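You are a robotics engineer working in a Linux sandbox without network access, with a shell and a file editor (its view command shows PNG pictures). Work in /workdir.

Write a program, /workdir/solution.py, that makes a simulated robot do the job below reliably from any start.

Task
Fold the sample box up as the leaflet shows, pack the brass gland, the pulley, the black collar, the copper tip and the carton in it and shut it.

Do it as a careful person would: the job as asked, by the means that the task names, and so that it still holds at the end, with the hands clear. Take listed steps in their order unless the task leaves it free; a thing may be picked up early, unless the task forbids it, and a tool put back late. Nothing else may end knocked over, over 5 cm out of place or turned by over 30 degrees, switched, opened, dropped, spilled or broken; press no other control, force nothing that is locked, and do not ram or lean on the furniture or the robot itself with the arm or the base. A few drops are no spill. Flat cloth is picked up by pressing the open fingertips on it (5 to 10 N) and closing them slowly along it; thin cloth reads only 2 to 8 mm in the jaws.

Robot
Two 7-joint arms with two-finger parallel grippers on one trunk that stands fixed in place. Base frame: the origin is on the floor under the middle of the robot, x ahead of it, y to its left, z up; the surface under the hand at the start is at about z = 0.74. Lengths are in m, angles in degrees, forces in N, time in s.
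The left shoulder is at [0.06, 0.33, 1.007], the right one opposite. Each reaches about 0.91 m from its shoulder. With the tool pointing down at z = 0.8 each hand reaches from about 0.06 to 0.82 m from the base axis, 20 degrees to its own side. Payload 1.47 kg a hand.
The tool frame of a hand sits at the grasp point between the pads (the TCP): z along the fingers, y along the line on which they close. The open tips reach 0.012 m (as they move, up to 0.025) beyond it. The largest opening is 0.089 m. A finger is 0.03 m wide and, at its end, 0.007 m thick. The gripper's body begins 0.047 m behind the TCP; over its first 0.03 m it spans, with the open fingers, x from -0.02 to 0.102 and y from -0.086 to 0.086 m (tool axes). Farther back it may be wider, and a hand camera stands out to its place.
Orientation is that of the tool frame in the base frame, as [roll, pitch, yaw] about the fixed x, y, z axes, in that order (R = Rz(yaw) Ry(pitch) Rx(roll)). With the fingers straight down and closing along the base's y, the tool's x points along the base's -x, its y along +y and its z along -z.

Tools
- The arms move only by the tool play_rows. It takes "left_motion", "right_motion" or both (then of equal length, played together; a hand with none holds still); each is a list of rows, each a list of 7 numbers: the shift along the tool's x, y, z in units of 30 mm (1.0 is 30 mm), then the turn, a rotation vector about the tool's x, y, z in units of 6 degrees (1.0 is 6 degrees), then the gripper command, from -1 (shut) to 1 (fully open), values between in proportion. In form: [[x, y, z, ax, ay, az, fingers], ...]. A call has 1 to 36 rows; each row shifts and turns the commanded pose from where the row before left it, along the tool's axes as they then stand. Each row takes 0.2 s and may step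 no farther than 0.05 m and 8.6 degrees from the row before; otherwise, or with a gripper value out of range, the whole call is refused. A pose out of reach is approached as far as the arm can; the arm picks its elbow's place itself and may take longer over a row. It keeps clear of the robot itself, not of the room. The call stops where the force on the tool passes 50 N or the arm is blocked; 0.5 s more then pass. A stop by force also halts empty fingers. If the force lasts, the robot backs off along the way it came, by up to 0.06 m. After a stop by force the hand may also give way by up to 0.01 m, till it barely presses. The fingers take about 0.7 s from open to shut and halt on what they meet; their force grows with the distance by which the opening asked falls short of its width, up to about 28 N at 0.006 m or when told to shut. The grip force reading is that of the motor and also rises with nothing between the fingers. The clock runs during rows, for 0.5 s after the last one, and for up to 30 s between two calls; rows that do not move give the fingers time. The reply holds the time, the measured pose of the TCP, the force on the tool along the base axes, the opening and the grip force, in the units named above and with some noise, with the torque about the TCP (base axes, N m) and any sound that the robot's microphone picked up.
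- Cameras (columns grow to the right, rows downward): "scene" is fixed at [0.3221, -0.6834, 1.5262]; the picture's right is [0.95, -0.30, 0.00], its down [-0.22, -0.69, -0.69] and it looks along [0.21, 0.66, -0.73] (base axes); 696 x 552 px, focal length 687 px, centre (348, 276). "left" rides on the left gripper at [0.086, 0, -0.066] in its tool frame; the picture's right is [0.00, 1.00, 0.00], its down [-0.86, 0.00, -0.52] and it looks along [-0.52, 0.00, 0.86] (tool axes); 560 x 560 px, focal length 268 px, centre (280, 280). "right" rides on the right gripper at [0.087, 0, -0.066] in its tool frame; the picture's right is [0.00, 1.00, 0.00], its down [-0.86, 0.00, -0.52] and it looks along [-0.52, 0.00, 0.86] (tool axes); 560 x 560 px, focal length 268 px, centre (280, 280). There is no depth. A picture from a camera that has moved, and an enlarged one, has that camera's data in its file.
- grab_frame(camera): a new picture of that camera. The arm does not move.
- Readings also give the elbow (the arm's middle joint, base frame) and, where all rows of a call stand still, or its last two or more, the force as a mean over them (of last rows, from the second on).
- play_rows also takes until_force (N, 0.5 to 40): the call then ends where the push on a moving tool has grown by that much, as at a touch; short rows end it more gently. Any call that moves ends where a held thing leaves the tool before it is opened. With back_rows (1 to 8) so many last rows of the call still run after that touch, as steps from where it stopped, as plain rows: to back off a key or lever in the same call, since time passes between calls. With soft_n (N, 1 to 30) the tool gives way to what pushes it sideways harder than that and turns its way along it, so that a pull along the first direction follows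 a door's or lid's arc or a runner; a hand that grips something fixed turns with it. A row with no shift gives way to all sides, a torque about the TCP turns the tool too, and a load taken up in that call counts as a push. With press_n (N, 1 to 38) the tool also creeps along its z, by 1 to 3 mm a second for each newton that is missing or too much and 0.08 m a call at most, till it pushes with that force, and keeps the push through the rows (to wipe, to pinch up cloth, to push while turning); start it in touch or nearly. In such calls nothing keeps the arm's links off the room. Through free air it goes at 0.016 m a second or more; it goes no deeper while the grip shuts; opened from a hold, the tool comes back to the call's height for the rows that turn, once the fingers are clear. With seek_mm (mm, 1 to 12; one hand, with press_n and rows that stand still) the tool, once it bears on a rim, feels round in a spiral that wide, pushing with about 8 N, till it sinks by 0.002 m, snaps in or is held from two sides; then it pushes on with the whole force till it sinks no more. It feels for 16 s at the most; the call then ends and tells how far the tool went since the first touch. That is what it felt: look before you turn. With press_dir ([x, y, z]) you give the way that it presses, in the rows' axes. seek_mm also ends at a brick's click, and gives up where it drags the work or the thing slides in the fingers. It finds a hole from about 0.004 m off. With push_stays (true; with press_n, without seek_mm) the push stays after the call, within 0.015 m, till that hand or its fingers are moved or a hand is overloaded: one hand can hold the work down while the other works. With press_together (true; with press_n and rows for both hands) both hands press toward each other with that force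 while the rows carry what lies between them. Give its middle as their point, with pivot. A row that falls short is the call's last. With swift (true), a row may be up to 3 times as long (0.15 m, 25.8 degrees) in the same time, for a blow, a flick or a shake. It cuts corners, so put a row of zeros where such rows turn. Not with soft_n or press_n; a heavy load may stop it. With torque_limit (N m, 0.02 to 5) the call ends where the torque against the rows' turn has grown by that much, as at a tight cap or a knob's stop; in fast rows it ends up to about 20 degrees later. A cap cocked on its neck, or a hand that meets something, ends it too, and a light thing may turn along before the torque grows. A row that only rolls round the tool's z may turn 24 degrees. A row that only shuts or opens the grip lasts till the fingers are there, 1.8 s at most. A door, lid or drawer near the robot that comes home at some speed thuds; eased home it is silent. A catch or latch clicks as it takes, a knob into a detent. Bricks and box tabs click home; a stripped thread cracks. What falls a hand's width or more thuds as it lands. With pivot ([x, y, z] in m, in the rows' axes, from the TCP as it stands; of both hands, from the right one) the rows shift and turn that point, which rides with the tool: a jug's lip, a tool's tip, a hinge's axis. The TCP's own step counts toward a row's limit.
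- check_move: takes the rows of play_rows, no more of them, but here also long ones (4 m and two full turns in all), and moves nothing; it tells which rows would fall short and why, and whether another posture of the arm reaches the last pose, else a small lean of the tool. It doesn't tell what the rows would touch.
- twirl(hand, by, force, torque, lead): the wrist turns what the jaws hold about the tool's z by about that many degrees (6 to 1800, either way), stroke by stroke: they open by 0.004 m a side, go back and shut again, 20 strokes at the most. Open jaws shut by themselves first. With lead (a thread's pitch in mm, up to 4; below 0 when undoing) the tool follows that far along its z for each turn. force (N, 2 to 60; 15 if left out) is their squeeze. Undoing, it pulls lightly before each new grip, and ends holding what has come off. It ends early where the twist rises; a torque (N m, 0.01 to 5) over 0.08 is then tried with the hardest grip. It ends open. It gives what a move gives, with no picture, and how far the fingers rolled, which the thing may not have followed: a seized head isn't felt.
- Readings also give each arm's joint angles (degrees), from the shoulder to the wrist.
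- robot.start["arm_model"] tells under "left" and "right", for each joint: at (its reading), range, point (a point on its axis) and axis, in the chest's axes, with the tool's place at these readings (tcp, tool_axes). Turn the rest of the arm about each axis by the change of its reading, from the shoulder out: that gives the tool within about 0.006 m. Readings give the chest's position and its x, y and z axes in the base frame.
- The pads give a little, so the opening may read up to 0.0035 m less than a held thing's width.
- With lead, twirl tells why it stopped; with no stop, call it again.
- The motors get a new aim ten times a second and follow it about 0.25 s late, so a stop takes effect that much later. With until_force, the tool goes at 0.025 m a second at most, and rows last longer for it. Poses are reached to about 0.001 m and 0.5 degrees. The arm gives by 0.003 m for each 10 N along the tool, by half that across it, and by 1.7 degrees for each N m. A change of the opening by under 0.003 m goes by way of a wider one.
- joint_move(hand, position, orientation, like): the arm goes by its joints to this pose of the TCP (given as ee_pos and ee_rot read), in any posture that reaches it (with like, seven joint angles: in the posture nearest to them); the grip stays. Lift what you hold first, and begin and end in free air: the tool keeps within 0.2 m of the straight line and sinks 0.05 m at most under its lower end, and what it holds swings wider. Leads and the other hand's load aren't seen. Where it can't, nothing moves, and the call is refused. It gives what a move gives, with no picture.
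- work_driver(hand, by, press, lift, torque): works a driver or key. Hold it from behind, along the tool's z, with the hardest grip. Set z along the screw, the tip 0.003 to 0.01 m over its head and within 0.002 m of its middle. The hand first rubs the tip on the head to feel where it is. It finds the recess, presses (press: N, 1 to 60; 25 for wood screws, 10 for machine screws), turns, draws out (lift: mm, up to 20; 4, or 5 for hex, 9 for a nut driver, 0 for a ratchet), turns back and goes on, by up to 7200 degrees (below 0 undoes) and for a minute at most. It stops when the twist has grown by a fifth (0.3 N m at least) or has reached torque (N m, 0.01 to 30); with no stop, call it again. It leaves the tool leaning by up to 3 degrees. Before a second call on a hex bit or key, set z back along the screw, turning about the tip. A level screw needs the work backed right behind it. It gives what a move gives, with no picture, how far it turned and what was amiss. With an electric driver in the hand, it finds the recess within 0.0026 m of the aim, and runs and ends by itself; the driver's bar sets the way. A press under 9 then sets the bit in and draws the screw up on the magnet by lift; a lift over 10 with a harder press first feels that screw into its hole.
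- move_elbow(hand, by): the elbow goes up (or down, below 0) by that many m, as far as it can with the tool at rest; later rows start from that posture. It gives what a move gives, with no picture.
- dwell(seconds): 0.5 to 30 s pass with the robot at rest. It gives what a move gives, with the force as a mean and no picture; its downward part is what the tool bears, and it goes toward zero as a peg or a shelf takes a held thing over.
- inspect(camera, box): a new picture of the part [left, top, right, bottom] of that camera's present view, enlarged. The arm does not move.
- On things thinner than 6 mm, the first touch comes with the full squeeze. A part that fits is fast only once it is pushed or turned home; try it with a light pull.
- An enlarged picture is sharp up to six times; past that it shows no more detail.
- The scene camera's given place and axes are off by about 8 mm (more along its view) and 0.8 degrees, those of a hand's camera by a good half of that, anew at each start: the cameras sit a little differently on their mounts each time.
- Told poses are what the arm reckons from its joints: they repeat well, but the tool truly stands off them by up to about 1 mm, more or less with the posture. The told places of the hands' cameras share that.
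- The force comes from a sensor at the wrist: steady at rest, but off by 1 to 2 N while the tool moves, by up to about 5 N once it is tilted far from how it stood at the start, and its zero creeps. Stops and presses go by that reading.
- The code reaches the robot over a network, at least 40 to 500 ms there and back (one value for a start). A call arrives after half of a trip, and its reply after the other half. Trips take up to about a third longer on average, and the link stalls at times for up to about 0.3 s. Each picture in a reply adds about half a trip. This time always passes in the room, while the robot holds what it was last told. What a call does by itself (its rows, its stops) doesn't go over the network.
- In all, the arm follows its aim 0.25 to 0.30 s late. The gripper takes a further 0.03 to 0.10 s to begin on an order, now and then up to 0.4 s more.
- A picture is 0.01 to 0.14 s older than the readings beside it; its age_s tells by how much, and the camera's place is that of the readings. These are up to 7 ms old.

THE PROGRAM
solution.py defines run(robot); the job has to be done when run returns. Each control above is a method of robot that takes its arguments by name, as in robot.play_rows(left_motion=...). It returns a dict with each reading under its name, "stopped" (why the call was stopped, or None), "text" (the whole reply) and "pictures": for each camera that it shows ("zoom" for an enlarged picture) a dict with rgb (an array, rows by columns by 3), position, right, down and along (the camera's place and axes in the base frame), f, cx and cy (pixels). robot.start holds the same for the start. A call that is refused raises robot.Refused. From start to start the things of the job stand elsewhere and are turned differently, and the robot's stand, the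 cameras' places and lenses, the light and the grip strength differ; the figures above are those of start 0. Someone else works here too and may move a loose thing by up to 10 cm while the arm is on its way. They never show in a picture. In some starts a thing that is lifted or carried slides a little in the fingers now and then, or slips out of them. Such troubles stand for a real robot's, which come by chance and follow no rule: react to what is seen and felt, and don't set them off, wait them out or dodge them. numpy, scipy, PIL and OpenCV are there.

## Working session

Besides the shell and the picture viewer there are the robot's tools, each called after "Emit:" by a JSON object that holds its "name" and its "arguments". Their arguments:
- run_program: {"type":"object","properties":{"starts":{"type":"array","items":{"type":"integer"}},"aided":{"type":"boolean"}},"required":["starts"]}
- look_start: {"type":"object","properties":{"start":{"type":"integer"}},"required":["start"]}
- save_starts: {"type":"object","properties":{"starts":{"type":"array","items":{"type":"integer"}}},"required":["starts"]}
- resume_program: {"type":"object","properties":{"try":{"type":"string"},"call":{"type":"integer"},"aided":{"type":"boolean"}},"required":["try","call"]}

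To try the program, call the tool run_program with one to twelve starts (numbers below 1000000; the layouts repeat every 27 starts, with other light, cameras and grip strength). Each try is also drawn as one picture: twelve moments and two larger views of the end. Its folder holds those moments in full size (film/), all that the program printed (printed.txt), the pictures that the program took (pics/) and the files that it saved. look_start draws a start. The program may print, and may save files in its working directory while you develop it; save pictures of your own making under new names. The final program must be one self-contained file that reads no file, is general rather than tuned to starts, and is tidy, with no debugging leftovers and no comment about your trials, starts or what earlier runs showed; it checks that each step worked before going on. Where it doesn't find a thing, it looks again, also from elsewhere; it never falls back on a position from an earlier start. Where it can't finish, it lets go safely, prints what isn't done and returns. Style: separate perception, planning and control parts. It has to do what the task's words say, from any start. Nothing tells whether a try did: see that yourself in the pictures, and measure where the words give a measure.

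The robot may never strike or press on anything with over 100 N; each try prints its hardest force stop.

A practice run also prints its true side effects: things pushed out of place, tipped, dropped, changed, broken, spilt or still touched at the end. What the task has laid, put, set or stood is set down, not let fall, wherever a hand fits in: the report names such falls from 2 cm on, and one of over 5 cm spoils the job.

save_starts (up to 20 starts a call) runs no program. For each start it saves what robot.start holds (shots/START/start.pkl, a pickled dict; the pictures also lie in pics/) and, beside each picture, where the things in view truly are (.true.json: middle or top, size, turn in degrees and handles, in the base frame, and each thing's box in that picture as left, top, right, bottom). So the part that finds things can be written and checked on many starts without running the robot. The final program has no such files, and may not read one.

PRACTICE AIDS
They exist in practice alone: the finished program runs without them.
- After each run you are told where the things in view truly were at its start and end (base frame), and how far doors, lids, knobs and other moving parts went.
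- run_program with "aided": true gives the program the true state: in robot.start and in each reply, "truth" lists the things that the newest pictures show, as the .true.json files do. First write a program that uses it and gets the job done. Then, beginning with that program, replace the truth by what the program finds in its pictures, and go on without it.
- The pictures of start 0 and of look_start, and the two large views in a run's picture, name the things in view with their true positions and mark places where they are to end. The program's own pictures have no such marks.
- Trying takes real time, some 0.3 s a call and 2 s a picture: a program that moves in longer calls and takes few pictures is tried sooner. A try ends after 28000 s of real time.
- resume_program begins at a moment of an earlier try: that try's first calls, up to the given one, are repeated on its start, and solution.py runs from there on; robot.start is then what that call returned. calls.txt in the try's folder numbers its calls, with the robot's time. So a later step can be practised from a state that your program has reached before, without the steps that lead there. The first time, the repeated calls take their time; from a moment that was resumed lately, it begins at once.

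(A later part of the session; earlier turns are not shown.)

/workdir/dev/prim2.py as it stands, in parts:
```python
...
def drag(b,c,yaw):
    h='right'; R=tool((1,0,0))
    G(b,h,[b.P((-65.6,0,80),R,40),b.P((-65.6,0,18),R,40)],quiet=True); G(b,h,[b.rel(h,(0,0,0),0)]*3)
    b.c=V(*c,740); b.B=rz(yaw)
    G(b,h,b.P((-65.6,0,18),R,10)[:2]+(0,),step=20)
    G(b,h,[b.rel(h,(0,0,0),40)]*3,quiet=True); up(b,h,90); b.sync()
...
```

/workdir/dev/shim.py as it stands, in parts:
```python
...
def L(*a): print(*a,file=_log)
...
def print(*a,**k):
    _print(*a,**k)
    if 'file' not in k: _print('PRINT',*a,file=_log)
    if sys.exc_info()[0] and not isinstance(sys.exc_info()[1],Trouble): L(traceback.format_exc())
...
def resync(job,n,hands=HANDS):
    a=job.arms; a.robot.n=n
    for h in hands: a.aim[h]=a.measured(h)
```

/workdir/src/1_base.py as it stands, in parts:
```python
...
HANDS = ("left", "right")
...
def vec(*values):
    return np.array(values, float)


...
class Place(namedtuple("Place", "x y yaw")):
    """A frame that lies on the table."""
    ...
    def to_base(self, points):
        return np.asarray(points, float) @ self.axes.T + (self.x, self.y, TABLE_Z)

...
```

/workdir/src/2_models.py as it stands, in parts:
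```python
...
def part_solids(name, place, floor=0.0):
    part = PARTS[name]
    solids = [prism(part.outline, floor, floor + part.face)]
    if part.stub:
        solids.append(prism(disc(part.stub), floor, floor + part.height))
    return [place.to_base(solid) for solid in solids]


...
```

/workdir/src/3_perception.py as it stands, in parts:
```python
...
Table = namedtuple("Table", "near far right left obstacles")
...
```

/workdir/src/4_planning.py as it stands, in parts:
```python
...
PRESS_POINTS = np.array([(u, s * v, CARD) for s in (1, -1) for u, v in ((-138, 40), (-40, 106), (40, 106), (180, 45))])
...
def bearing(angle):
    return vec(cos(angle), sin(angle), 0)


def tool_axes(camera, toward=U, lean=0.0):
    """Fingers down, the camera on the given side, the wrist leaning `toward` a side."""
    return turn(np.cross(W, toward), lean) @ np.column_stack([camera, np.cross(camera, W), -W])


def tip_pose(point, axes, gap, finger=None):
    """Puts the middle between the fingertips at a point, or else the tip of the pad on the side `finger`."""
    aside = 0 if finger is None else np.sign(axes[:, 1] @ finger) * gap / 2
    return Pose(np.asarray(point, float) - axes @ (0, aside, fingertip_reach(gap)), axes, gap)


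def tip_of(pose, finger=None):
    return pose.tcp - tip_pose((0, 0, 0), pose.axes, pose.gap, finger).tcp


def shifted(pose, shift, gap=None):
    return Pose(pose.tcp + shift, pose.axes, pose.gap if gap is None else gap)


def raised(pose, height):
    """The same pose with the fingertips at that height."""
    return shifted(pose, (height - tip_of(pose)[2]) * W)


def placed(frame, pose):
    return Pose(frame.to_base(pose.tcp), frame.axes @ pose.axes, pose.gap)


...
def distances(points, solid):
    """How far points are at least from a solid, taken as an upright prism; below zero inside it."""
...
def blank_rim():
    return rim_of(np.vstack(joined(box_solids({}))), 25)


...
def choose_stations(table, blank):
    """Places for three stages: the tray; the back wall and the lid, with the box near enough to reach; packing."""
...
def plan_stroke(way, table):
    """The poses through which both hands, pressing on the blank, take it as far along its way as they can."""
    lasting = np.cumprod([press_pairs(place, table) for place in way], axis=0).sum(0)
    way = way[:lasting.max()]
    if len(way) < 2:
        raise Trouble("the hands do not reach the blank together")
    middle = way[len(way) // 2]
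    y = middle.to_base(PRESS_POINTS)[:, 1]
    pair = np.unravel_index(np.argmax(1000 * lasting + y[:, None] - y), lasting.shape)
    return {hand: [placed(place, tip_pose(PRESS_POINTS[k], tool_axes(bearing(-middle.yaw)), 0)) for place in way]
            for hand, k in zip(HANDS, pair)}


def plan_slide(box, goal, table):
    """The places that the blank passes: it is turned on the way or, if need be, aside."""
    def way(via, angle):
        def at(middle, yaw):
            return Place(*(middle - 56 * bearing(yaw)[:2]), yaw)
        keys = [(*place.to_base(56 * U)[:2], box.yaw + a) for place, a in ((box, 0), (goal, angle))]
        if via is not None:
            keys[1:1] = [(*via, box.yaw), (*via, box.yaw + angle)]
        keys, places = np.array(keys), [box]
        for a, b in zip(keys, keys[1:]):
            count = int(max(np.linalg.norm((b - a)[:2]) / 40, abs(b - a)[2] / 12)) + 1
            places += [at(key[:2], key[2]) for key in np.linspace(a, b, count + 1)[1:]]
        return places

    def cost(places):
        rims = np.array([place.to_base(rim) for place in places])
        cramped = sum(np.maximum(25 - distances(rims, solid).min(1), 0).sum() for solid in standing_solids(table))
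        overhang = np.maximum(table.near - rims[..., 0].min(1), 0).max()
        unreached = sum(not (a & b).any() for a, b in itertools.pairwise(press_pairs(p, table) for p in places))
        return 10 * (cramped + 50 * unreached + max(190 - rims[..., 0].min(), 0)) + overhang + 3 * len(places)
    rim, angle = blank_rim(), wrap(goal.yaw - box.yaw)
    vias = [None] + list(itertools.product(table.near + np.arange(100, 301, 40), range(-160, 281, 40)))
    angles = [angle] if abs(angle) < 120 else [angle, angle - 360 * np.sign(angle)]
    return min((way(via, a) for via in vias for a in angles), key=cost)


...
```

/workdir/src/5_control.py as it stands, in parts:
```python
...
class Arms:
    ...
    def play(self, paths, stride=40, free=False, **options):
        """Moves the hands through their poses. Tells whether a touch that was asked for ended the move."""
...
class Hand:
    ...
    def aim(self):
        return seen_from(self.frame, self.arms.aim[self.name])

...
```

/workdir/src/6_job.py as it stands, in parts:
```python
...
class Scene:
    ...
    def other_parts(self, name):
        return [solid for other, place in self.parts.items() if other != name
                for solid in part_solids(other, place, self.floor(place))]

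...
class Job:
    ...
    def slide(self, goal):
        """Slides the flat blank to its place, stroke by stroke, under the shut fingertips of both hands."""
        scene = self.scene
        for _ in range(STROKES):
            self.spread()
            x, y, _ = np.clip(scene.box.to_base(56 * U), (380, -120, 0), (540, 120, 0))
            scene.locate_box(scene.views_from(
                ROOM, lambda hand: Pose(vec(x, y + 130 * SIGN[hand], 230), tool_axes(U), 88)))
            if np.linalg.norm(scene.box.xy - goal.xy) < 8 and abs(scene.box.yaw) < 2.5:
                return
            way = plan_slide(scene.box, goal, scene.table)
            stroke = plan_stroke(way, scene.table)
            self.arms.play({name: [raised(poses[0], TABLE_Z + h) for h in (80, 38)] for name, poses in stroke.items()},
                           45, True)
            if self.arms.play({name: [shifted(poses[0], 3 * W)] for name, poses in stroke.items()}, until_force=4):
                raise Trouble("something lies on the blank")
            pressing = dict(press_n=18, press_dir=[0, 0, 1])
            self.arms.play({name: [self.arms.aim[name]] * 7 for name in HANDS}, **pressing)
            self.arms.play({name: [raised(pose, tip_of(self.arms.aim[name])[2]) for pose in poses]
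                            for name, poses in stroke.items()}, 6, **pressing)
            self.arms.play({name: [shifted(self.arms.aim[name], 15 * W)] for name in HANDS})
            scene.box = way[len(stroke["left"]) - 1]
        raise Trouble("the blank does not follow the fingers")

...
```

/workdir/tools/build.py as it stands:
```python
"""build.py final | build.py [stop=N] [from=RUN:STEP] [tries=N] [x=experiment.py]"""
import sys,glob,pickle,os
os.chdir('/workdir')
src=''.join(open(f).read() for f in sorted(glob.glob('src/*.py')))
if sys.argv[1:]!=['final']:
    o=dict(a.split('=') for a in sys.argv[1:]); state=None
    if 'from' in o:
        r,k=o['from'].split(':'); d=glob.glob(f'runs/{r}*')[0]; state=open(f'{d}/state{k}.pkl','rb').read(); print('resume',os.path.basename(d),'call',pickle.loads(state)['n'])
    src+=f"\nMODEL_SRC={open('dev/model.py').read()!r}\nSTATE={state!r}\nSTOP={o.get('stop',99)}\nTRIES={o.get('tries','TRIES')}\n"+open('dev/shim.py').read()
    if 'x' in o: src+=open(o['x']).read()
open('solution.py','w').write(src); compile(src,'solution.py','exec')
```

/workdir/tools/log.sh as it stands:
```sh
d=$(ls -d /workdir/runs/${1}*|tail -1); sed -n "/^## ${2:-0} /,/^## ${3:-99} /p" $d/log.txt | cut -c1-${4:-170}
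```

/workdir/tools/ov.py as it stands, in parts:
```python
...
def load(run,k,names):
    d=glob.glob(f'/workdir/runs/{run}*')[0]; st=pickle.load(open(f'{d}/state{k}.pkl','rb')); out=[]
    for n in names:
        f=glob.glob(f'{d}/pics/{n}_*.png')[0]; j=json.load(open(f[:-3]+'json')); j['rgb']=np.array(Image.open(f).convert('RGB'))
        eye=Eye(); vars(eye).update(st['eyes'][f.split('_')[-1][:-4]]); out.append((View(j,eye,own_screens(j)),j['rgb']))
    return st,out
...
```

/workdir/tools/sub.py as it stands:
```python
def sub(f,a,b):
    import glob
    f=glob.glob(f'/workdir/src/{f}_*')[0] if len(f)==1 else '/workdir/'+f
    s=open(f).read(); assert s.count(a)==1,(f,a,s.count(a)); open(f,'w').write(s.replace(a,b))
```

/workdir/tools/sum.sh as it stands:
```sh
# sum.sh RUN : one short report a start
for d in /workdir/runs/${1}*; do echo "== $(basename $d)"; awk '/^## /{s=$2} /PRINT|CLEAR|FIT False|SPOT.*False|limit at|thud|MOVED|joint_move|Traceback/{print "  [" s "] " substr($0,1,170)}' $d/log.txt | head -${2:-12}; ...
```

```bash
cd /workdir; python3 - <<'E'
exec(open('/workdir/tools/sub.py').read())
sub('4','''    """The poses through which both hands, pressing on the blank, take it as far along its way as they can."""
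''','''    """The poses through which both hands, pressing on the blank, take it as far along its way as they can.
    They aim a little beyond the end, because the arms give way to the blank's drag."""
''')
sub('4','''    return {hand: [placed(place, tip_pose(PRESS_POINTS[k], tool_axes(bearing(-middle.yaw)), 0)) for place in way]
            for hand, k in zip(HANDS, pair)}
''','''    stroke = {hand: [placed(place, tip_pose(PRESS_POINTS[k], tool_axes(bearing(-middle.yaw)), 0)) for place in way]
              for hand, k in zip(HANDS, pair)}
    for poses in stroke.values():
        step = poses[-1].tcp - poses[-2].tcp
        poses[-1] = shifted(poses[-1], 4 * step / max(np.linalg.norm(step), 4))
    return stroke
''')
sub('4','''def plan_slide(box, goal, table):''','''def plan_slide(box, goal, table, parts=()):''')
sub('4','''        overhang = np''','''        cramped += sum(np.clip(15 - distances(rims, solid).min(1), 0, 15).max() for solid in parts)
        overhang = np''')
sub('6','''            if np.linalg.norm(scene.box.xy - goal.xy) < 8 and abs(scene.box.yaw) < 2.5:
                return
            way = plan_slide(scene.box, goal, scene.table)
''','''            if np.linalg.norm(scene.box.xy - goal.xy) < 8 and abs(scene.box.yaw) < 3.5:
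                return
            way = plan_slide(scene.box, goal, scene.table, scene.other_parts(None))
''')
E
cat > /tmp/c6.py <<'E'
exec(open('/workdir/tools/lib.py').read())
st=pickle.load(open('runs/088_start17/state1.pkl','rb')); t=Table(*st['table']); b=Place(*st['box']); S=choose_stations(t,b); g=S[0].place
st2=pickle.load(open('runs/088_start17/state2.pkl','rb'))
print({k:vec(*v) for k,v in st['parts'].items()}); print({k:vec(*v) for k,v in st2['parts'].items()})
sol=[s for k,v in st2['parts'].items() for s in part_solids(k,Place(*v))]
def show(w): 
    rim=blank_rim(); R=np.array([p.to_base(rim) for p in w]); print(len(w),[tuple(round(x) for x in p) for p in w[::3]],{k:round(min(distances(R,s).min() for s in part_solids(k,Place(*v)))) for k,v in st2['parts'].items()})
show(plan_slide(b,g,t))
for p in (Place(553.1,116,175.3),Place(598.7,156.8,130.5),Place(576.3,93.3,72.5)):
    t0=time.time(); show(plan_slide(p,g,t)); show(plan_slide(p,g,t,sol)); print(time.time()-t0)
E
python3 /tmp/c6.py; sh tools/log.sh 088_start17 1 2 150 | grep -B3 -A3 "MOVED pulley"; grep -n "held" runs/088_start17/log.txt | head -12 | cut -c1-120
```

```text
{'pulley': array([520.2, 297.1,  -0. ]), 'carton': array([645.5, -42.5,  14.6]), 'black collar': array([786., 331.,   0.]), 'brass gland': array([533.5, 378.4,  26. ]), 'copper tip': array([ 528.6, -156.2,   -0. ])}
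{'pulley': array([433.9, 404.4,  60.2]), 'carton': array([ 594. ,  513.9, -165.1]), 'black collar': array([644.4, 433.7,   0.3]), 'brass gland': array([533.6, 434. , -25.8]), 'copper tip': array([ 528.6, -156.2,   -0. ])}
21 [(555, 115, 175), (618, 144, 163), (599, 116, 128), (567, 104, 93), (535, 112, 58), (513, 138, 23), (527, 127, 0)] {'pulley': 24, 'carton': 86, 'black collar': 35, 'brass gland': 24, 'copper tip': 71}
23 [(553, 116, 175), (620, 195, 175), (607, 164, 140), (579, 146, 105), (545, 147, 70), (518, 168, 35), (508, 200, 0), (550, 95, 0)] {'pulley': -12, 'carton': 50, 'black collar': 1, 'brass gland': -11, 'copper tip': 71}
22 [(553, 116, 175), (620, 167, 187), (606, 197, 221), (577, 214, 256), (544, 212, 291), (518, 192, 325), (508, 160, 360), (564, 60, 360)] {'pulley': 20, 'carton': 83, 'black collar': 32, 'brass gland': 21, 'copper tip': 71}
1.12799072265625
12 [(599, 157, 130), (583, 106, 95), (565, 75, 59), (558, 63, 24)] {'pulley': -6, 'carton': 67, 'black collar': 31, 'brass gland': 9, 'copper tip': 39}
12 [(599, 157, 130), (583, 106, 95), (565, 75, 59), (558, 63, 24)] {'pulley': -6, 'carton': 67, 'black collar': 31, 'brass gland': 9, 'copper tip': 39}
1.1664016246795654
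8 [(576, 93, 72), (563, 72, 41), (561, 62, 10)] {'pulley': 92, 'carton': 114, 'black collar': 48, 'brass gland': 62, 'copper tip': 42}
8 [(576, 93, 72), (563, 72, 41), (561, 62, 10)] {'pulley': 92, 'carton': 114, 'black collar': 48, 'brass gland': 62, 'copper tip': 42}
0.3571162223815918
76 167s L(522,226,38)g0.0 R(505,13,39)g0.0    box(-1,3;-0.2)  
77 169s L(522,225,6)g0.0 R(505,13,6)g0.0    box(-1,3;-0.2)  
78 171s L(523,225,2)g0.0 F(-6,2,16) R(506,13,3)g0.0 F(-6,-3,18)  P18  box(-2,3;-0.2)  
   MOVED pulley [ 4. 15.  0.] tilt 0
79 179s L(660,258,2)g0.0 F(-5,5,16) R(500,119,3)g0.0 F(6,-5,20)  P18  box(-47,-44;-43.3)  
80 180s L(657,255,5)g0.0 R(491,122,3)g0.0 F(1,0,2)    box(-42,-43;-44.5)  
81 183s L(656,254,136)g0.0 R(491,-130,136)g0.0    box(-1,1;2.3)  
29:26 67s L(795,332,64)g36.7    box(1,3;0.1) held[-1.8  0.2 -2.4] t0 
30:27 69s L(644,433,64)g36.7    box(1,3;0.1) held[-2.3  0.3 -2.5] t0 
31:28 72s L(644,434,7)g36.7 touch   box(1,3;0.1) held[-2.2  0.7 -2.5] t0 
41:38 88s L(518,297,65)g46.0 F(0,-0,-2)    box(1,3;0.1) held[-0.4  0.  -3.4] t0 
42:39 90s L(433,404,66)g46.0    box(1,3;0.1) held[-1.1  0.1 -3.6] t0 
43:40 94s L(434,404,7)g46.0 touch   box(1,3;0.1) held[-0.3  0.2 -3.4] t0 
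56:53 113s L(532,378,62)g36.7    box(1,3;0.1) held[ 0.2  0.8 -8. ] t0 
57:54 115s L(534,434,62)g36.7    box(1,3;0.1) held[-0.2  0.1 -7.9] t0 
58:55 118s L(534,434,5)g36.7 touch   box(1,3;0.1) held[ 0.4 -0.2 -8.4] t0 
68:65 136s L(648,-44,65)g35.9    box(1,2;0.1) held[ 2.6 -0.2 -3.8] t0 
69:66 144s L(606,381,65)g35.9 J[23,28,-31,108,19,49,91]    box(1,2;0.1) held[ 2.4  0.  -4. ] t0 
70:67 147s L(592,515,66)g35.9    box(1,2;0.1) held[ 2.3 -0.3 -3.4] t0 
```

```bash
cd /workdir; python3 tools/build.py from=088_start5:7 stop=8 tries=2
```

```text
resume 088_start5 call 149
```

Emit:
{"name": "resume_program", "arguments": {"try": "088_start5", "call": 149, "aided": true}}

```text
start 5: the program ran to its end; ended at 322 s after 25 calls; force stops 0; side effects: none; picture: runs/089_start5/film.png
truly, at the start (base frame, m): sample box middle [0.537, 0.089, 0.741], turned -72.0 degrees; brass gland middle [0.499, 0.387, 0.753], turned -128.0 degrees; sample box inside top [0.538, 0.09, 0.743], turned -72.0 degrees; pulley middle [0.597, 0.345, 0.75], turned 88.0 degrees; black collar middle [0.52, 0.469, 0.749], turned -164.0 degrees; copper tip middle [0.587, -0.172, 0.755], turned 105.0 degrees; carton middle [0.523, -0.134, 0.751], turned -107.0 degrees; sample box right front ear middle [0.481, -0.044, 0.741], turned to -0.0 degrees (shut 90.0, open 0.0); sample box right side middle [0.57, -0.014, 0.741], turned to 0.0 degrees (shut 90.0, open 0.0); sample box wall top middle [0.425, 0.053, 0.741], turned to -0.0 degrees (shut 90.0, open 0.0); sample box inner wall middle [0.401, 0.045, 0.741], turned to 0.0 degrees (shut 90.0, open 0.0); sample box front wall middle [0.449, 0.061, 0.741], turned to -0.0 degrees (shut 90.0, open 0.0); sample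 box left front ear middle [0.413, 0.164, 0.741], turned to -0.0 degrees (shut 90.0, open 0.0); sample box left side middle [0.503, 0.193, 0.741], turned to 0.0 degrees (shut 90.0, open 0.0); sample box right back ear middle [0.657, 0.014, 0.741], turned to 0.0 degrees (shut 90.0, open 0.0); sample box left back ear middle [0.589, 0.221, 0.741], turned to 0.0 degrees (shut 90.0, open 0.0)
truly, at the end (base frame, m): sample box middle [0.466, 0.089, 0.742], turned -87.0 degrees; brass gland middle [0.499, 0.387, 0.753], turned -128.0 degrees; sample box inside top [0.467, 0.089, 0.743], turned -87.0 degrees; pulley middle [0.597, 0.345, 0.75], turned 88.0 degrees; black collar middle [0.52, 0.469, 0.749], turned -164.0 degrees; copper tip middle [0.587, -0.172, 0.755], turned 105.0 degrees; carton middle [0.523, -0.134, 0.751], turned -107.0 degrees; sample box right side middle [0.47, 0.002, 0.764], turned to 89.0 degrees (shut 90.0, open 0.0); sample box left side middle [0.462, 0.175, 0.764], turned to 90.8 degrees (shut 90.0, open 0.0); sample box left back ear middle [0.527, 0.153, 0.764], turned to 93.3 degrees (shut 90.0, open 0.0); sample box right back ear middle [0.533, 0.03, 0.765], turned to 93.7 degrees (shut 90.0, open 0.0); sample box right front ear middle [0.403, 0.028, 0.765], turned to 89.6 degrees (shut 90.0, open 0.0); sample box left front ear middle [0.397, 0.144, 0.764], turned to 89.6 degrees (shut 90.0, open 0.0); sample box wall top middle [0.4, 0.086, 0.787], turned to 85.9 degrees (shut 90.0, open 0.0); sample box left lid wing middle [0.642, 0.196, 0.742], turned to 0.0 degrees (shut 90.0, open 0.0); sample box inner wall middle [0.404, 0.086, 0.765], turned to 93.2 degrees (shut 90.0, open 0.0)
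truly, parts that move: sample box right front ear turns from 90 (shut) to 0 (open) degrees: -0 at the start, -24.1 to 172 on the way, 89.6 at the end; sample box right side turns from 90 (shut) to 0 (open) degrees: 0 at the start, -0.1 to 145.6 on the way, 89 at the end; sample box wall top turns from 90 (shut) to 0 (open) degrees: -0 at the start, -0 to 86.3 on the way, 85.9 at the end; sample box inner wall turns from 90 (shut) to 0 (open) degrees: 0 at the start, 0 to 124.6 on the way, 93.2 at the end; sample box front wall turns from 90 (shut) to 0 (open) degrees: -0 at the start, -0.2 to 90.7 on the way, 89.4 at the end; sample box left front ear turns from 90 (shut) to 0 (open) degrees: -0 at the start, -23.6 to 172 on the way, 89.6 at the end; sample box left side turns from 90 (shut) to 0 (open) degrees: 0 at the start, -0.1 to 145.5 on the way, 90.8 at the end; sample box right back ear turns from 90 (shut) to 0 (open) degrees: 0 at the start, -24.1 to 172 on the way, 93.7 at the end
reached 8
```

```bash
cd /workdir; sh tools/log.sh 089 7 8 220
```

```text
## 7 lock the front wall (resume at call 149)
150 272s L(63,130,130)g88.0 R(-173,-131,130)g45.9 J[15,-25,40,152,10,40,135]   lbe=93 ls=75 iw=38 rfe=94 lfe=93 wt=6 fw=35 box(0,-0;0.1)  
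151 274s R(-169,-15,110)g45.9    box(0,-0;0.1)  
152 276s L(63,-0,60)g88.0   rbe=94 rs=71 box(0,-0;0.1)  
153 283s L(64,-0,37)g68.9 F(-0,0,3)   ls=90 rs=87 box(-0,-2;0.0)  
154 284s R(-169,-15,53)g45.9 J[28,12,35,134,-31,34,175]    box(-0,-2;0.1)  
155 289s R(-75,-16,44)g45.9 F(-0,-0,4) J[98,23,-43,131,-15,19,162]   wt=16 iw=84 fw=80 lbe=95 box(1,-2;0.1)  
156 294s R(-64,-14,22)g10.5 F(-1,1,10) J[58,22,-10,123,26,28,114]   wt=51 iw=125 fw=91 rfe=90 lfe=90 rs=90 box(2,-2;-0.1)  
157 295s R(-65,-14,21)g9.2 F(-1,1,10)   wt=57 iw=122 box(2,-2;-0.1)  
158 296s R(-65,-14,21)g9.2 F(-1,1,10)    box(2,-2;-0.1)  
159 297s L(63,0,66)g69.9   wt=59 lbe=93 box(2,-2;-0.1)  
160 299s L(28,110,85)g0.0   iw=120 box(2,-2;0.0)  
161 301s L(-62,60,60)g0.0    box(1,-2;0.0)  
162 303s L(-66,61,52)g0.0 F(3,1,33)  P30 wt=61 box(1,-2;0.0 tilt1)  
163 305s R(-66,-14,21)g9.7   wt=79 iw=102 box(1,-2;0.0 tilt1)  
164 306s R(-66,-14,21)g9.7 F(-1,-1,0)   wt=81 iw=100 box(1,-2;0.0 tilt1)  heard: click, click 
165 308s R(-66,-14,21)g9.7 F(-2,-2,-0)   iw=98 box(1,-2;0.0 tilt1)  
166 309s R(-66,-14,21)g13.2   wt=86 iw=94 box(1,-2;0.0 tilt3)  
167 310s L(-62,60,61)g0.0   fw=89 box(-0,-1;0.9)  
168 311s L(-62,61,84)g0.0    box(-0,-1;0.9)  
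169 313s R(-65,-16,29)g75.9    box(-0,-1;0.9)  
170 314s R(-67,-30,82)g75.9    box(-0,-1;0.9)  
171 316s L(-61,116,135)g0.0 R(-67,-126,135)g75.9    box(-0,-1;0.9)  
172 322s L(30,149,127)g88.0 R(30,-150,127)g86.1    box(-0,-1;0.9)  
   FIT True a [0.99] [465.9  89.6   2.3] {'left side': 92, 'right side': 89, 'front wall': 90, 'inner wall': 94}  box(0,-1;0.6)
## 8 end (resume at call 174)
```

```bash
cd /workdir; python3 tools/build.py; mkdir -p keep/src_v2; cp src/*.py keep/src_v2/
```

```text
(no output)
```

Emit:
{"name": "run_program", "arguments": {"starts": [14,17,15,16], "aided": true}}

```text
start 14: the program ran to its end; ended at 960 s after 520 calls; force stops 1, the hardest at 50 N; side effects: none; picture: runs/090_start14/film.png
truly, at the start (base frame, m): sample box middle [0.552, -0.09, 0.741], turned -93.0 degrees; brass gland middle [0.752, 0.133, 0.753], turned -163.0 degrees; sample box inside top [0.554, -0.09, 0.743], turned -93.0 degrees; pulley middle [0.466, 0.223, 0.75], turned 106.0 degrees; black collar middle [0.573, 0.113, 0.749], turned -172.0 degrees; copper tip middle [0.573, -0.375, 0.755], turned 29.0 degrees; carton middle [0.681, -0.414, 0.751], turned 13.0 degrees; sample box left front ear middle [0.463, 0.024, 0.741], turned to -0.0 degrees (shut 90.0, open 0.0); sample box right front ear middle [0.453, -0.194, 0.741], turned to -0.0 degrees (shut 90.0, open 0.0); sample box left side middle [0.557, 0.019, 0.741], turned to 0.0 degrees (shut 90.0, open 0.0); sample box wall top middle [0.435, -0.084, 0.741], turned to -0.0 degrees (shut 90.0, open 0.0); sample box inner wall middle [0.409, -0.083, 0.741], turned to 0.0 degrees (shut 90.0, open 0.0); sample box front wall middle [0.46, -0.085, 0.741], turned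 to -0.0 degrees (shut 90.0, open 0.0); sample box right side middle [0.547, -0.199, 0.741], turned to 0.0 degrees (shut 90.0, open 0.0); sample box left back ear middle [0.648, 0.015, 0.741], turned to 0.0 degrees (shut 90.0, open 0.0); sample box right back ear middle [0.638, -0.203, 0.741], turned to 0.0 degrees (shut 90.0, open 0.0)
truly, at the end (base frame, m): sample box middle [0.459, 0.079, 0.741], turned -90.0 degrees; sample box inside top [0.46, 0.079, 0.743], turned -90.0 degrees; sample box left side middle [0.458, 0.166, 0.764], turned to 89.8 degrees (shut 90.0, open 0.0); sample box left lid wing middle [0.463, 0.162, 0.767], turned to 88.4 degrees (shut 90.0, open 0.0); sample box wall top middle [0.393, 0.079, 0.787], turned to 81.7 degrees (shut 90.0, open 0.0); sample box front wall middle [0.389, 0.079, 0.764], turned to 89.4 degrees (shut 90.0, open 0.0); sample box inner wall middle [0.397, 0.079, 0.765], turned to 97.4 degrees (shut 90.0, open 0.0); sample box lid flap middle [0.401, 0.079, 0.763], turned to 84.5 degrees (shut 90.0, open 0.0); sample box lid middle [0.466, 0.079, 0.784], turned to 95.0 degrees (shut 90.0, open 0.0); sample box back wall middle [0.529, 0.08, 0.764], turned to 87.3 degrees (shut 90.0, open 0.0); sample box right side middle [0.459, -0.007, 0.764], turned to 90.0 degrees (shut 90.0, open 0.0); sample box right lid wing middle [0.464, -0.003, 0.767], turned to 88.7 degrees (shut 90.0, open 0.0)
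truly, parts that move: sample box left front ear turns from 90 (shut) to 0 (open) degrees: -0 at the start, -23.9 to 172 on the way, 89.6 at the end; sample box right front ear turns from 90 (shut) to 0 (open) degrees: -0 at the start, -23.2 to 172 on the way, 89.6 at the end; sample box left side turns from 90 (shut) to 0 (open) degrees: 0 at the start, -0.1 to 145.6 on the way, 89.8 at the end; sample box wall top turns from 90 (shut) to 0 (open) degrees: -0 at the start, -0 to 86.9 on the way, 81.7 at the end; sample box inner wall turns from 90 (shut) to 0 (open) degrees: 0 at the start, 0 to 128.7 on the way, 97.4 at the end; sample box front wall turns from 90 (shut) to 0 (open) degrees: -0 at the start, -0.2 to 90.7 on the way, 89.4 at the end; sample box right side turns from 90 (shut) to 0 (open) degrees: 0 at the start, 0 to 145.3 on the way, 90 at the end; sample box left back ear turns from 90 (shut) to 0 (open) degrees: 0 at the start, -23.9 to 172 on the way, 89.4 at the end
make room to fold: the brass gland is not in the fingers
make room to fold: stopped in row 12 (right hand): the force on the tool passed its limit at 50 N (the readings are from after the stop); the commanded pose is now the measured one
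pack the copper tip: the copper tip left the fingers
reached 20

start 17: the program ran to its end; ended at 1078 s after 535 calls; force stops 1, the hardest at 50 N; side effects: none; picture: runs/090_start17/film.png
truly, at the start (base frame, m): sample box middle [0.554, 0.112, 0.741], turned 85.0 degrees; brass gland middle [0.532, 0.376, 0.753], turned -179.0 degrees; sample box inside top [0.553, 0.112, 0.743], turned 85.0 degrees; pulley middle [0.519, 0.296, 0.75], turned 164.0 degrees; black collar middle [0.793, 0.331, 0.749], turned -133.0 degrees; copper tip middle [0.527, -0.159, 0.755], turned 169.0 degrees; carton middle [0.646, -0.045, 0.751], turned -166.0 degrees; sample box left side middle [0.544, 0.003, 0.741], turned to -0.0 degrees (shut 90.0, open 0.0); sample box left front ear middle [0.638, -0.005, 0.741], turned to -0.0 degrees (shut 90.0, open 0.0); sample box left back ear middle [0.454, 0.012, 0.741], turned to 0.0 degrees (shut 90.0, open 0.0); sample box right back ear middle [0.473, 0.229, 0.741], turned to 0.0 degrees (shut 90.0, open 0.0); sample box right lid wing middle [0.383, 0.227, 0.741], turned to 0.0 degrees (shut 90.0, open 0.0); sample box front wall middle [0.646, 0.104, 0.741], turned to -0.0 degrees (shut 90.0, open 0.0); sample box right side middle [0.564, 0.221, 0.741], turned to -0.0 degrees (shut 90.0, open 0.0); sample box wall top middle [0.671, 0.102, 0.741], turned to 0.0 degrees (shut 90.0, open 0.0); sample box back wall middle [0.463, 0.12, 0.741], turned to -0.0 degrees (shut 90.0, open 0.0)
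truly, at the end (base frame, m): sample box middle [0.461, 0.08, 0.741], turned -90.0 degrees; sample box inside top [0.463, 0.08, 0.743], turned -90.0 degrees; sample box left side middle [0.462, 0.166, 0.764], turned to 90.0 degrees (shut 90.0, open 0.0); sample box left lid wing middle [0.467, 0.162, 0.767], turned to 88.9 degrees (shut 90.0, open 0.0); sample box wall top middle [0.395, 0.08, 0.787], turned to 81.5 degrees (shut 90.0, open 0.0); sample box front wall middle [0.392, 0.08, 0.764], turned to 89.4 degrees (shut 90.0, open 0.0); sample box inner wall middle [0.399, 0.08, 0.765], turned to 97.7 degrees (shut 90.0, open 0.0); sample box lid flap middle [0.404, 0.08, 0.763], turned to 84.4 degrees (shut 90.0, open 0.0); sample box lid middle [0.469, 0.08, 0.784], turned to 95.0 degrees (shut 90.0, open 0.0); sample box back wall middle [0.532, 0.079, 0.764], turned to 87.3 degrees (shut 90.0, open 0.0); sample box right side middle [0.461, -0.007, 0.764], turned to 89.8 degrees (shut 90.0, open 0.0); sample box right lid wing middle [0.466, -0.003, 0.767], turned to 89.0 degrees (shut 90.0, open 0.0)
truly, parts that move: sample box left side turns from 90 (shut) to 0 (open) degrees: -0 at the start, -0.1 to 145 on the way, 90 at the end; sample box left front ear turns from 90 (shut) to 0 (open) degrees: -0 at the start, -22.3 to 172 on the way, 89.6 at the end; sample box left back ear turns from 90 (shut) to 0 (open) degrees: 0 at the start, -22.3 to 172 on the way, 89.4 at the end; sample box right back ear turns from 90 (shut) to 0 (open) degrees: 0 at the start, -24 to 172 on the way, 89.4 at the end; sample box right lid wing turns from 90 (shut) to 0 (open) degrees: 0 at the start, 0 to 172 on the way, 89 at the end; sample box front wall turns from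 90 (shut) to 0 (open) degrees: -0 at the start, -0.2 to 90.7 on the way, 89.4 at the end; sample box right side turns from 90 (shut) to 0 (open) degrees: -0 at the start, -0.1 to 145.6 on the way, 89.8 at the end; sample box wall top turns from 90 (shut) to 0 (open) degrees: 0 at the start, -0.4 to 85.2 on the way, 81.5 at the end
make room to fold: stopped in row 3 (left hand): the force on the tool passed its limit at 50 N (the readings are from after the stop); the commanded pose is now the measured one
reached 20

start 15: the program ran to its end; ended at 911 s after 477 calls; force stops 1, the hardest at 50 N; side effects: none; picture: runs/090_start15/film.png
truly, at the start (base frame, m): sample box middle [0.569, -0.081, 0.741], turned -68.0 degrees; brass gland middle [0.564, 0.169, 0.753], turned 125.0 degrees; sample box inside top [0.571, -0.08, 0.743], turned -68.0 degrees; pulley middle [0.579, 0.268, 0.75], turned -42.0 degrees; black collar middle [0.738, 0.188, 0.749], turned -22.0 degrees; copper tip middle [0.72, -0.325, 0.755], turned 10.0 degrees; carton middle [0.613, -0.263, 0.751], turned -141.0 degrees; sample box inner wall middle [0.436, -0.134, 0.741], turned to 0.0 degrees (shut 90.0, open 0.0); sample box wall top middle [0.46, -0.124, 0.741], turned to -0.0 degrees (shut 90.0, open 0.0); sample box front wall middle [0.484, -0.115, 0.741], turned to -0.0 degrees (shut 90.0, open 0.0); sample box right front ear middle [0.522, -0.217, 0.741], turned to -0.0 degrees (shut 90.0, open 0.0); sample box left front ear middle [0.441, -0.015, 0.741], turned to -0.0 degrees (shut 90.0, open 0.0); sample box right side middle [0.61, -0.182, 0.741], turned to 0.0 degrees (shut 90.0, open 0.0); sample box left side middle [0.529, 0.021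, 0.741], turned to 0.0 degrees (shut 90.0, open 0.0); sample box left back ear middle [0.613, 0.054, 0.741], turned to 0.0 degrees (shut 90.0, open 0.0); sample box back wall middle [0.654, -0.047, 0.741], turned to -0.0 degrees (shut 90.0, open 0.0)
truly, at the end (base frame, m): sample box inside top [0.46, 0.081, 0.743], turned -90.0 degrees; sample box left side middle [0.458, 0.167, 0.764], turned to 90.1 degrees (shut 90.0, open 0.0); sample box left lid wing middle [0.463, 0.163, 0.766], turned to 89.0 degrees (shut 90.0, open 0.0); sample box wall top middle [0.392, 0.081, 0.787], turned to 81.6 degrees (shut 90.0, open 0.0); sample box front wall middle [0.389, 0.081, 0.764], turned to 89.4 degrees (shut 90.0, open 0.0); sample box inner wall middle [0.396, 0.081, 0.765], turned to 97.4 degrees (shut 90.0, open 0.0); sample box lid flap middle [0.401, 0.081, 0.762], turned to 84.0 degrees (shut 90.0, open 0.0); sample box lid middle [0.465, 0.081, 0.783], turned to 95.6 degrees (shut 90.0, open 0.0); sample box back wall middle [0.528, 0.081, 0.764], turned to 87.4 degrees (shut 90.0, open 0.0); sample box right side middle [0.458, -0.006, 0.764], turned to 89.8 degrees (shut 90.0, open 0.0); sample box right lid wing middle [0.463, -0.002, 0.766], turned to 88.8 degrees (shut 90.0, open 0.0)
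truly, parts that move: sample box inner wall turns from 90 (shut) to 0 (open) degrees: 0 at the start, 0 to 130.2 on the way, 97.4 at the end; sample box wall top turns from 90 (shut) to 0 (open) degrees: -0 at the start, -0 to 86.2 on the way, 81.6 at the end; sample box front wall turns from 90 (shut) to 0 (open) degrees: -0 at the start, -0.2 to 90.7 on the way, 89.4 at the end; sample box right front ear turns from 90 (shut) to 0 (open) degrees: -0 at the start, -22.2 to 172 on the way, 89.6 at the end; sample box left front ear turns from 90 (shut) to 0 (open) degrees: -0 at the start, -24.1 to 172 on the way, 89.6 at the end; sample box right side turns from 90 (shut) to 0 (open) degrees: 0 at the start, -0.1 to 145 on the way, 89.8 at the end; sample box left side turns from 90 (shut) to 0 (open) degrees: 0 at the start, -0.1 to 145.7 on the way, 90.1 at the end; sample box left back ear turns from 90 (shut) to 0 (open) degrees: 0 at the start, -24.1 to 172 on the way, 89.4 at the end
make room to fold: stopped in row 11 (left hand): the force on the tool passed its limit at 50 N (the readings are from after the stop); the commanded pose is now the measured one
reached 20

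start 16: the program ran to its end; ended at 874 s after 481 calls; force stops 0; side effects: none; picture: runs/090_start16/film.png
truly, at the start (base frame, m): sample box middle [0.56, 0.078, 0.741], turned -71.0 degrees; brass gland middle [0.459, 0.259, 0.753], turned -168.0 degrees; sample box inside top [0.561, 0.078, 0.743], turned -71.0 degrees; pulley middle [0.364, 0.223, 0.75], turned -44.0 degrees; black collar middle [0.605, 0.258, 0.749], turned 87.0 degrees; copper tip middle [0.393, -0.137, 0.755], turned 131.0 degrees; carton middle [0.495, -0.163, 0.751], turned -142.0 degrees; sample box left side middle [0.523, 0.18, 0.741], turned to 0.0 degrees (shut 90.0, open 0.0); sample box left front ear middle [0.434, 0.149, 0.741], turned to -0.0 degrees (shut 90.0, open 0.0); sample box left back ear middle [0.609, 0.211, 0.741], turned to 0.0 degrees (shut 90.0, open 0.0); sample box right front ear middle [0.507, -0.057, 0.741], turned to -0.0 degrees (shut 90.0, open 0.0); sample box inner wall middle [0.425, 0.03, 0.741], turned to 0.0 degrees (shut 90.0, open 0.0); sample box front wall middle [0.473, 0.047, 0.741], turned to -0.0 degrees (shut 90.0, open 0.0); sample box wall top middle [0.449, 0.038, 0.741], turned to -0.0 degrees (shut 90.0, open 0.0); sample box left lid wing middle [0.697, 0.231, 0.741], turned to 0.0 degrees (shut 90.0, open 0.0); sample box back wall middle [0.646, 0.108, 0.741], turned to -0.0 degrees (shut 90.0, open 0.0)
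truly, at the end (base frame, m): sample box left side middle [0.369, 0.165, 0.764], turned to 90.7 degrees (shut 90.0, open 0.0); sample box left lid wing middle [0.374, 0.161, 0.767], turned to 88.9 degrees (shut 90.0, open 0.0); sample box wall top middle [0.303, 0.079, 0.787], turned to 82.9 degrees (shut 90.0, open 0.0); sample box lid middle [0.376, 0.079, 0.784], turned to 95.0 degrees (shut 90.0, open 0.0); sample box inner wall middle [0.307, 0.079, 0.765], turned to 96.1 degrees (shut 90.0, open 0.0); sample box front wall middle [0.3, 0.079, 0.764], turned to 89.4 degrees (shut 90.0, open 0.0); sample box back wall middle [0.439, 0.079, 0.764], turned to 87.3 degrees (shut 90.0, open 0.0); sample box right side middle [0.369, -0.008, 0.764], turned to 89.6 degrees (shut 90.0, open 0.0)
truly, parts that move: sample box left side turns from 90 (shut) to 0 (open) degrees: 0 at the start, -0.1 to 145.7 on the way, 90.7 at the end; sample box left front ear turns from 90 (shut) to 0 (open) degrees: -0 at the start, -24.4 to 172 on the way, 89.6 at the end; sample box left back ear turns from 90 (shut) to 0 (open) degrees: 0 at the start, -24.3 to 172 on the way, 89.4 at the end; sample box right front ear turns from 90 (shut) to 0 (open) degrees: -0 at the start, -25.1 to 172 on the way, 89.6 at the end; sample box inner wall turns from 90 (shut) to 0 (open) degrees: 0 at the start, 0 to 127 on the way, 96.1 at the end; sample box front wall turns from 90 (shut) to 0 (open) degrees: -0 at the start, -0.2 to 90.7 on the way, 89.4 at the end; sample box wall top turns from 90 (shut) to 0 (open) degrees: -0 at the start, -0 to 85.7 on the way, 82.9 at the end; sample box left lid wing turns from 90 (shut) to 0 (open) degrees: 0 at the start, 0 to 172 on the way, 88.9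 at the end
reached 20
```

```bash
cd /workdir; sh tools/sum.sh 090 20
```

```text
== 090_start14
  [1]    MOVED brass gland [ 3. 42.  0.] tilt 0
  [1]    MOVED brass gland [ 4. 51.  0.] tilt 0
  [1] PRINT make room to fold: the brass gland is not in the fingers
  [1] 69 121s L(524,61,3)g0.0 R(600,-157,3)g0.0 stopped in row 12 (right hand): the force on the tool passed its limit at 50 N (the readin P18  box(10,39;1.3)  
  [1] PRINT make room to fold: stopped in row 12 (right hand): the force on the tool passed its limit at 50 N (the readings are from after the stop); the commanded pose is now 
  [9]    MOVED sample box [59.  0. 69.] tilt 81
  [9]    MOVED sample box [-59.   1. -70.] tilt 1
  [10] 254 475s joint_move left [-3.1, -3.4, 6.8, 102.3, 0.2, 81.2, 3.5] 
  [10]    MOVED sample box [ 8.  0. 32.] tilt 27
  [10] 268 502s L(191,59,39)g61.6 F(-3,6,8)  P13 llw=74 box(9,-1;-0.2 tilt28)  !!CLEAR 7
  [10]    MOVED sample box [ -9.   0. -33.] tilt 0
  [11]    MOVED sample box [ 7.  0. 31.] tilt 26
  [11] 296 556s R(191,-61,38)g64.0 F(-1,-5,6)  P13 rlw=77 box(8,-1;0.1 tilt28)  !!CLEAR 7
  [11]    MOVED sample box [ -8.   0. -33.] tilt 0
  [12]    MOVED sample box [ 7.  0. 31.] tilt 26
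  [12] 324 612s L(225,0,37)g62.0 F(8,1,8)  P13 lf=70 box(8,-1;-0.1 tilt27)  !!CLEAR 8
  [12]    MOVED sample box [ -8.  -1. -32.] tilt 0
  [17] 414 785s joint_move left [4.1, -3.6, -0.1, 102.4, -0.4, 81.2, 4.3] 
  [18] PRINT pack the copper tip: the copper tip left the fingers
  [18] 456 854s joint_move right [4.0, -3.5, -0.4, 102.4, 0.0, 81.2, 3.7] 
== 090_start15
  [0] 4 10s joint_move right [3.8, -3.7, -0.2, 102.4, 0.1, 81.2, 3.5] 
  [1] 47 91s L(585,59,3)g0.0 R(557,-163,3)g0.0 stopped in row 11 (left hand): the force on the tool passed its limit at 50 N (the reading P18  box(14,26;-8.8)  
  [1] PRINT make room to fold: stopped in row 11 (left hand): the force on the tool passed its limit at 50 N (the readings are from after the stop); the commanded pose is now t
  [1] 53 102s joint_move right [0.8, -3.9, 2.8, 102.9, 0.2, 80.5, 3.4] 
  [9]    MOVED sample box [61.  0. 70.] tilt 82
  [9]    MOVED sample box [-60.   0. -70.] tilt 0
  [10]    MOVED sample box [ 8.  0. 33.] tilt 28
  [10] 245 471s L(190,59,38)g63.6 F(-2,5,7)  P13 llw=78 box(9,1;-0.4 tilt28)  !!CLEAR 6
  [10]    MOVED sample box [ -9.   0. -33.] tilt 0
  [11]    MOVED sample box [ 8.  0. 31.] tilt 26
  [11] 273 526s R(191,-61,39)g63.6 F(-4,-7,8)  P13 rlw=72 box(9,1;-0.4 tilt28)  !!CLEAR 6
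  [11]    MOVED sample box [ -9.  -1. -33.] tilt 0
  [12]    MOVED sample box [ 8.  1. 31.] tilt 26
  [12]    MOVED sample box [ -9.   0. -32.] tilt 0
  [15] 350 681s joint_move left [-5.5, -3.6, 8.8, 102.5, 0.7, 81.0, 3.2] 
  [19] 437 847s joint_move right [9.3, -3.3, -5.6, 102.1, -0.1, 81.3, 3.7] 
  [20] PRINT reached 20
== 090_start16
  [0] 4 10s joint_move left [5.1, -3.3, -1.5, 101.9, 0.1, 81.5, 3.6] 
  [2] 83 152s joint_move left [1.9, -3.6, 1.9, 102.6, -0.1, 80.8, 3.6] 
  [2] 87 162s joint_move right [-4.5, -3.5, 8.1, 102.3, 0.1, 81.1, 3.5] 
  [9] 236 439s joint_move right [4.1, -3.6, -0.3, 102.5, -0.2, 81.1, 3.9] 
  [9]    MOVED sample box [62.  1. 68.] tilt 82
  [9]    MOVED sample box [-61.  -1. -68.] tilt 1
  [10]    MOVED sample box [ 9.  0. 33.] tilt 28
  [10] 262 488s L(190,59,39)g63.6 F(-3,5,8)  P13 llw=78 box(9,2;-0.4 tilt29)  !!CLEAR 8
  [10]    MOVED sample box [ -9.   1. -34.] tilt 0
  [11]    MOVED sample box [ 8. -1. 32.] tilt 27
  [11] 290 540s R(191,-58,38)g63.6 F(-1,-6,6)  P13 rlw=77 box(9,2;-0.2 tilt28)  !!CLEAR 5
  [11]    MOVED sample box [ -9.   0. -33.] tilt 0
  [12]    MOVED sample box [ 8.  0. 32.] tilt 27
  [12] 318 595s L(224,1,38)g61.6 F(7,-0,9)  P13 lf=70 box(9,2;-0.3 tilt28)  !!CLEAR 8
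  [12]    MOVED sample box [ -8.   0. -33.] tilt 0
  [17] 400 743s joint_move left [-4.1, -3.5, 7.4, 102.3, 0.7, 81.1, 3.0] 
  [20] PRINT reached 20
== 090_start17
  [0] 5 19s joint_move left [5.8, -3.5, -1.9, 102.2, -0.2, 81.1, 4.1] 
  [1]    MOVED pulley [41. -1.  0.] tilt 0
  [1]    MOVED pulley [24. -1.  0.] tilt 0
  [1]    MOVED pulley [20.  0.  0.] tilt 0
  [1] 82 175s L(526,224,3)g0.0 R(588,8,3)g0.0 stopped in row 3 (left hand): the force on the tool passed its limit at 50 N (the readings P18  box(-7,1;0.7)  
  [1] PRINT make room to fold: stopped in row 3 (left hand): the force on the tool passed its limit at 50 N (the readings are from after the stop); the commanded pose is now th
  [1] 88 186s joint_move right [0.9, -3.5, 2.6, 102.3, 0.3, 81.3, 3.6] 
  [9]    MOVED sample box [60. -2. 69.] tilt 82
  [9]    MOVED sample box [-59.   1. -69.] tilt 0
  [10] 295 619s joint_move left [-10.4, -3.3, 13.6, 102.1, 0.8, 81.4, 3.1] 
  [10]    MOVED sample box [ 8.  0. 32.] tilt 27
  [10]    MOVED sample box [ -9.   0. -34.] tilt 0
  [11]    MOVED sample box [ 8.  0. 32.] tilt 27
  [11] 337 701s R(191,-58,38)g63.6 F(-1,-5,6)  P13 rlw=79 box(9,-0;0.1 tilt28)  !!CLEAR 5
  [11]    MOVED sample box [ -8.   0. -33.] tilt 0
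  [12]    MOVED sample box [ 8.  0. 32.] tilt 27
  [12] 365 760s L(223,-0,37)g61.9 F(8,0,9)  P13 lf=71 box(8,0;0.1 tilt27)  !!CLEAR 8
  [12]    MOVED sample box [ -9.   0. -32.] tilt 0
  [15] 414 858s joint_move left [-6.2, -3.4, 9.5, 102.2, 0.6, 81.2, 3.1] 
  [20] PRINT reached 20
```

```bash
cd /workdir; for s in 14 15 17; do echo == $s; grep -B5 -A4 "passed its limit at 50 N (the read.* P18" runs/090_start$s/log.txt | cut -c1-170; done; grep -h "P18" runs/090_start16/log.txt | cut -c1-150; sed -n '69,70p' runs/090_start14/calls.txt | cut -c1-600
```

```text
== 14
63 111s L(540,38,217)g87.6 R(541,-222,218)g88.4    box(0,-1;-0.1)  
   FIT True a [0.76] [551.4 -89.5  -2.7] {}  box(1,-0;-0.1)
66 114s L(516,18,38)g0.0 R(586,-197,37)g0.0    box(1,-0;-0.1)  
67 116s L(516,19,6)g0.0 R(587,-197,6)g0.0    box(1,-0;-0.1)  
68 118s L(517,18,3)g0.0 F(-5,5,17) R(588,-197,3)g0.0 F(-6,-3,18)  P18  box(2,-0;0.1)  
69 121s L(524,61,3)g0.0 R(600,-157,3)g0.0 stopped in row 12 (right hand): the force on the tool passed its limit at 50 N (the readin P18  box(10,39;1.3)  
PRINT make room to fold: stopped in row 12 (right hand): the force on the tool passed its limit at 50 N (the readings are from after the stop); the commanded pose is now 
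70 123s L(524,61,150)g0.0    box(10,39;1.3)  
71 125s R(599,-157,150)g0.0    box(10,39;1.3)  
72 126s L(524,130,149)g0.0 R(599,-157,150)g0.0    box(10,39;1.3)  
== 15
41 81s L(540,69,218)g88.5 R(540,-190,217)g87.6 J[-94,-20,103,109,21,68,1]    box(1,0;-0.0)  
   FIT True a [0.97] [568.2 -81.3  22. ] {}  box(1,-0;-0.2)
44 84s L(565,32,38)g0.0 R(571,-194,38)g0.0    box(1,-0;-0.2)  
45 86s L(565,32,6)g0.0 R(571,-194,6)g0.0    box(1,-0;-0.2)  
46 88s L(566,31,2)g0.0 F(-7,4,18) R(572,-194,3)g0.0 F(-6,-1,17)  P18  box(2,-0;-0.0)  
47 91s L(585,59,3)g0.0 R(557,-163,3)g0.0 stopped in row 11 (left hand): the force on the tool passed its limit at 50 N (the reading P18  box(14,26;-8.8)  
PRINT make room to fold: stopped in row 11 (left hand): the force on the tool passed its limit at 50 N (the readings are from after the stop); the commanded pose is now t
48 93s L(584,59,150)g0.0    box(14,26;-8.8)  
49 94s R(556,-164,149)g0.0    box(14,26;-8.8)  
50 96s L(585,130,150)g0.0 R(556,-164,149)g0.0    box(14,26;-8.8)  
== 17
76 164s L(501,249,216)g86.1 R(499,-10,215)g84.8 J[-84,-41,99,96,42,80,9]    box(1,2;-0.1)  
   FIT True a [0.69, 0.69] [552.7 115.7 175.2] {}  box(-2,3;-0.3)
79 169s L(521,226,37)g0.0 R(584,7,37)g0.0    box(-2,3;-0.2)  
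80 171s L(521,224,6)g0.0 R(584,6,6)g0.0    box(-2,3;-0.2)  
81 174s L(523,224,2)g0.0 F(-6,2,16) R(585,7,2)g0.0 F(-8,-3,19)  P18  box(-3,2;-0.1)  
82 175s L(526,224,3)g0.0 R(588,8,3)g0.0 stopped in row 3 (left hand): the force on the tool passed its limit at 50 N (the readings P18  box(-7,1;0.7)  
PRINT make room to fold: stopped in row 3 (left hand): the force on the tool passed its limit at 50 N (the readings are from after the stop); the commanded pose is now th
83 177s L(526,225,149)g0.0    box(-7,1;0.7)  
84 178s R(588,7,149)g0.0    box(-7,1;0.7)  
85 180s L(526,224,149)g0.0 R(587,-130,150)g0.0    box(-7,1;0.7)  
58 107s L(562,189,3)g0.0 F(-5,3,18) R(557,-35,2)g0.0 F(-6,-5,18)  P18  box(1,0;-0.4)  
59 113s L(500,184,3)g0.0 F(-1,1,18) R(426,-23,3)g0.0 F(8,-3,18)  P18  box(-73,28;-11.7)  
67 124s L(423,176,3)g0.0 F(-6,4,19) R(451,-34,3)g0.0 F(-6,-5,18)  P18  box(1,2;0.1)  
68 126s L(423,188,3)g0.0 F(-0,-1,18) R(426,-25,2)g0.0 F(8,-4,17)  P18  box(-9,8;-5.6)  
69 121.2 s play_rows
70 122.9 s play_rows
```

```bash
cd /workdir; cat > dev/x8.py <<'E'
def experiment(job):
    a=job.arms; resync(job,45); a.force_zero={h:np.zeros(3) for h in HANDS}
    base={h:a.aim[h] for h in HANDS}
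    P=dict(press_n=18,press_dir=[0,0,1])
    for mode in ('press','plain'):
      for k,d in enumerate(((0,60),(0,-60),(-50,0),(50,0),(0,60),(0,-60))):
        L('##',mode,d)
        try:
            a.play({h:[a.aim[h]]*7 for h in HANDS},**P)
            L('   aim',[round(tip_of(a.aim[h])[2]-740,1) for h in HANDS])
            if mode=='press': a.play({h:[shifted(a.aim[h],(*d,0))] for h in HANDS},6,**P)
            else:
                for _ in range(2): a.play({h:[shifted(a.aim[h],vec(*d,0)/2)] for h in HANDS},6)
        except Trouble as t: L(a.reply['text'][:900])
        a.play({h:[raised(a.aim[h],760)] for h in HANDS})
        a.play({h:[raised(a.aim[h],746)] for h in HANDS},45,True)
E
python3 tools/build.py from=090_start15:1 x=dev/x8.py
```

```text
resume 090_start15 call 14
```

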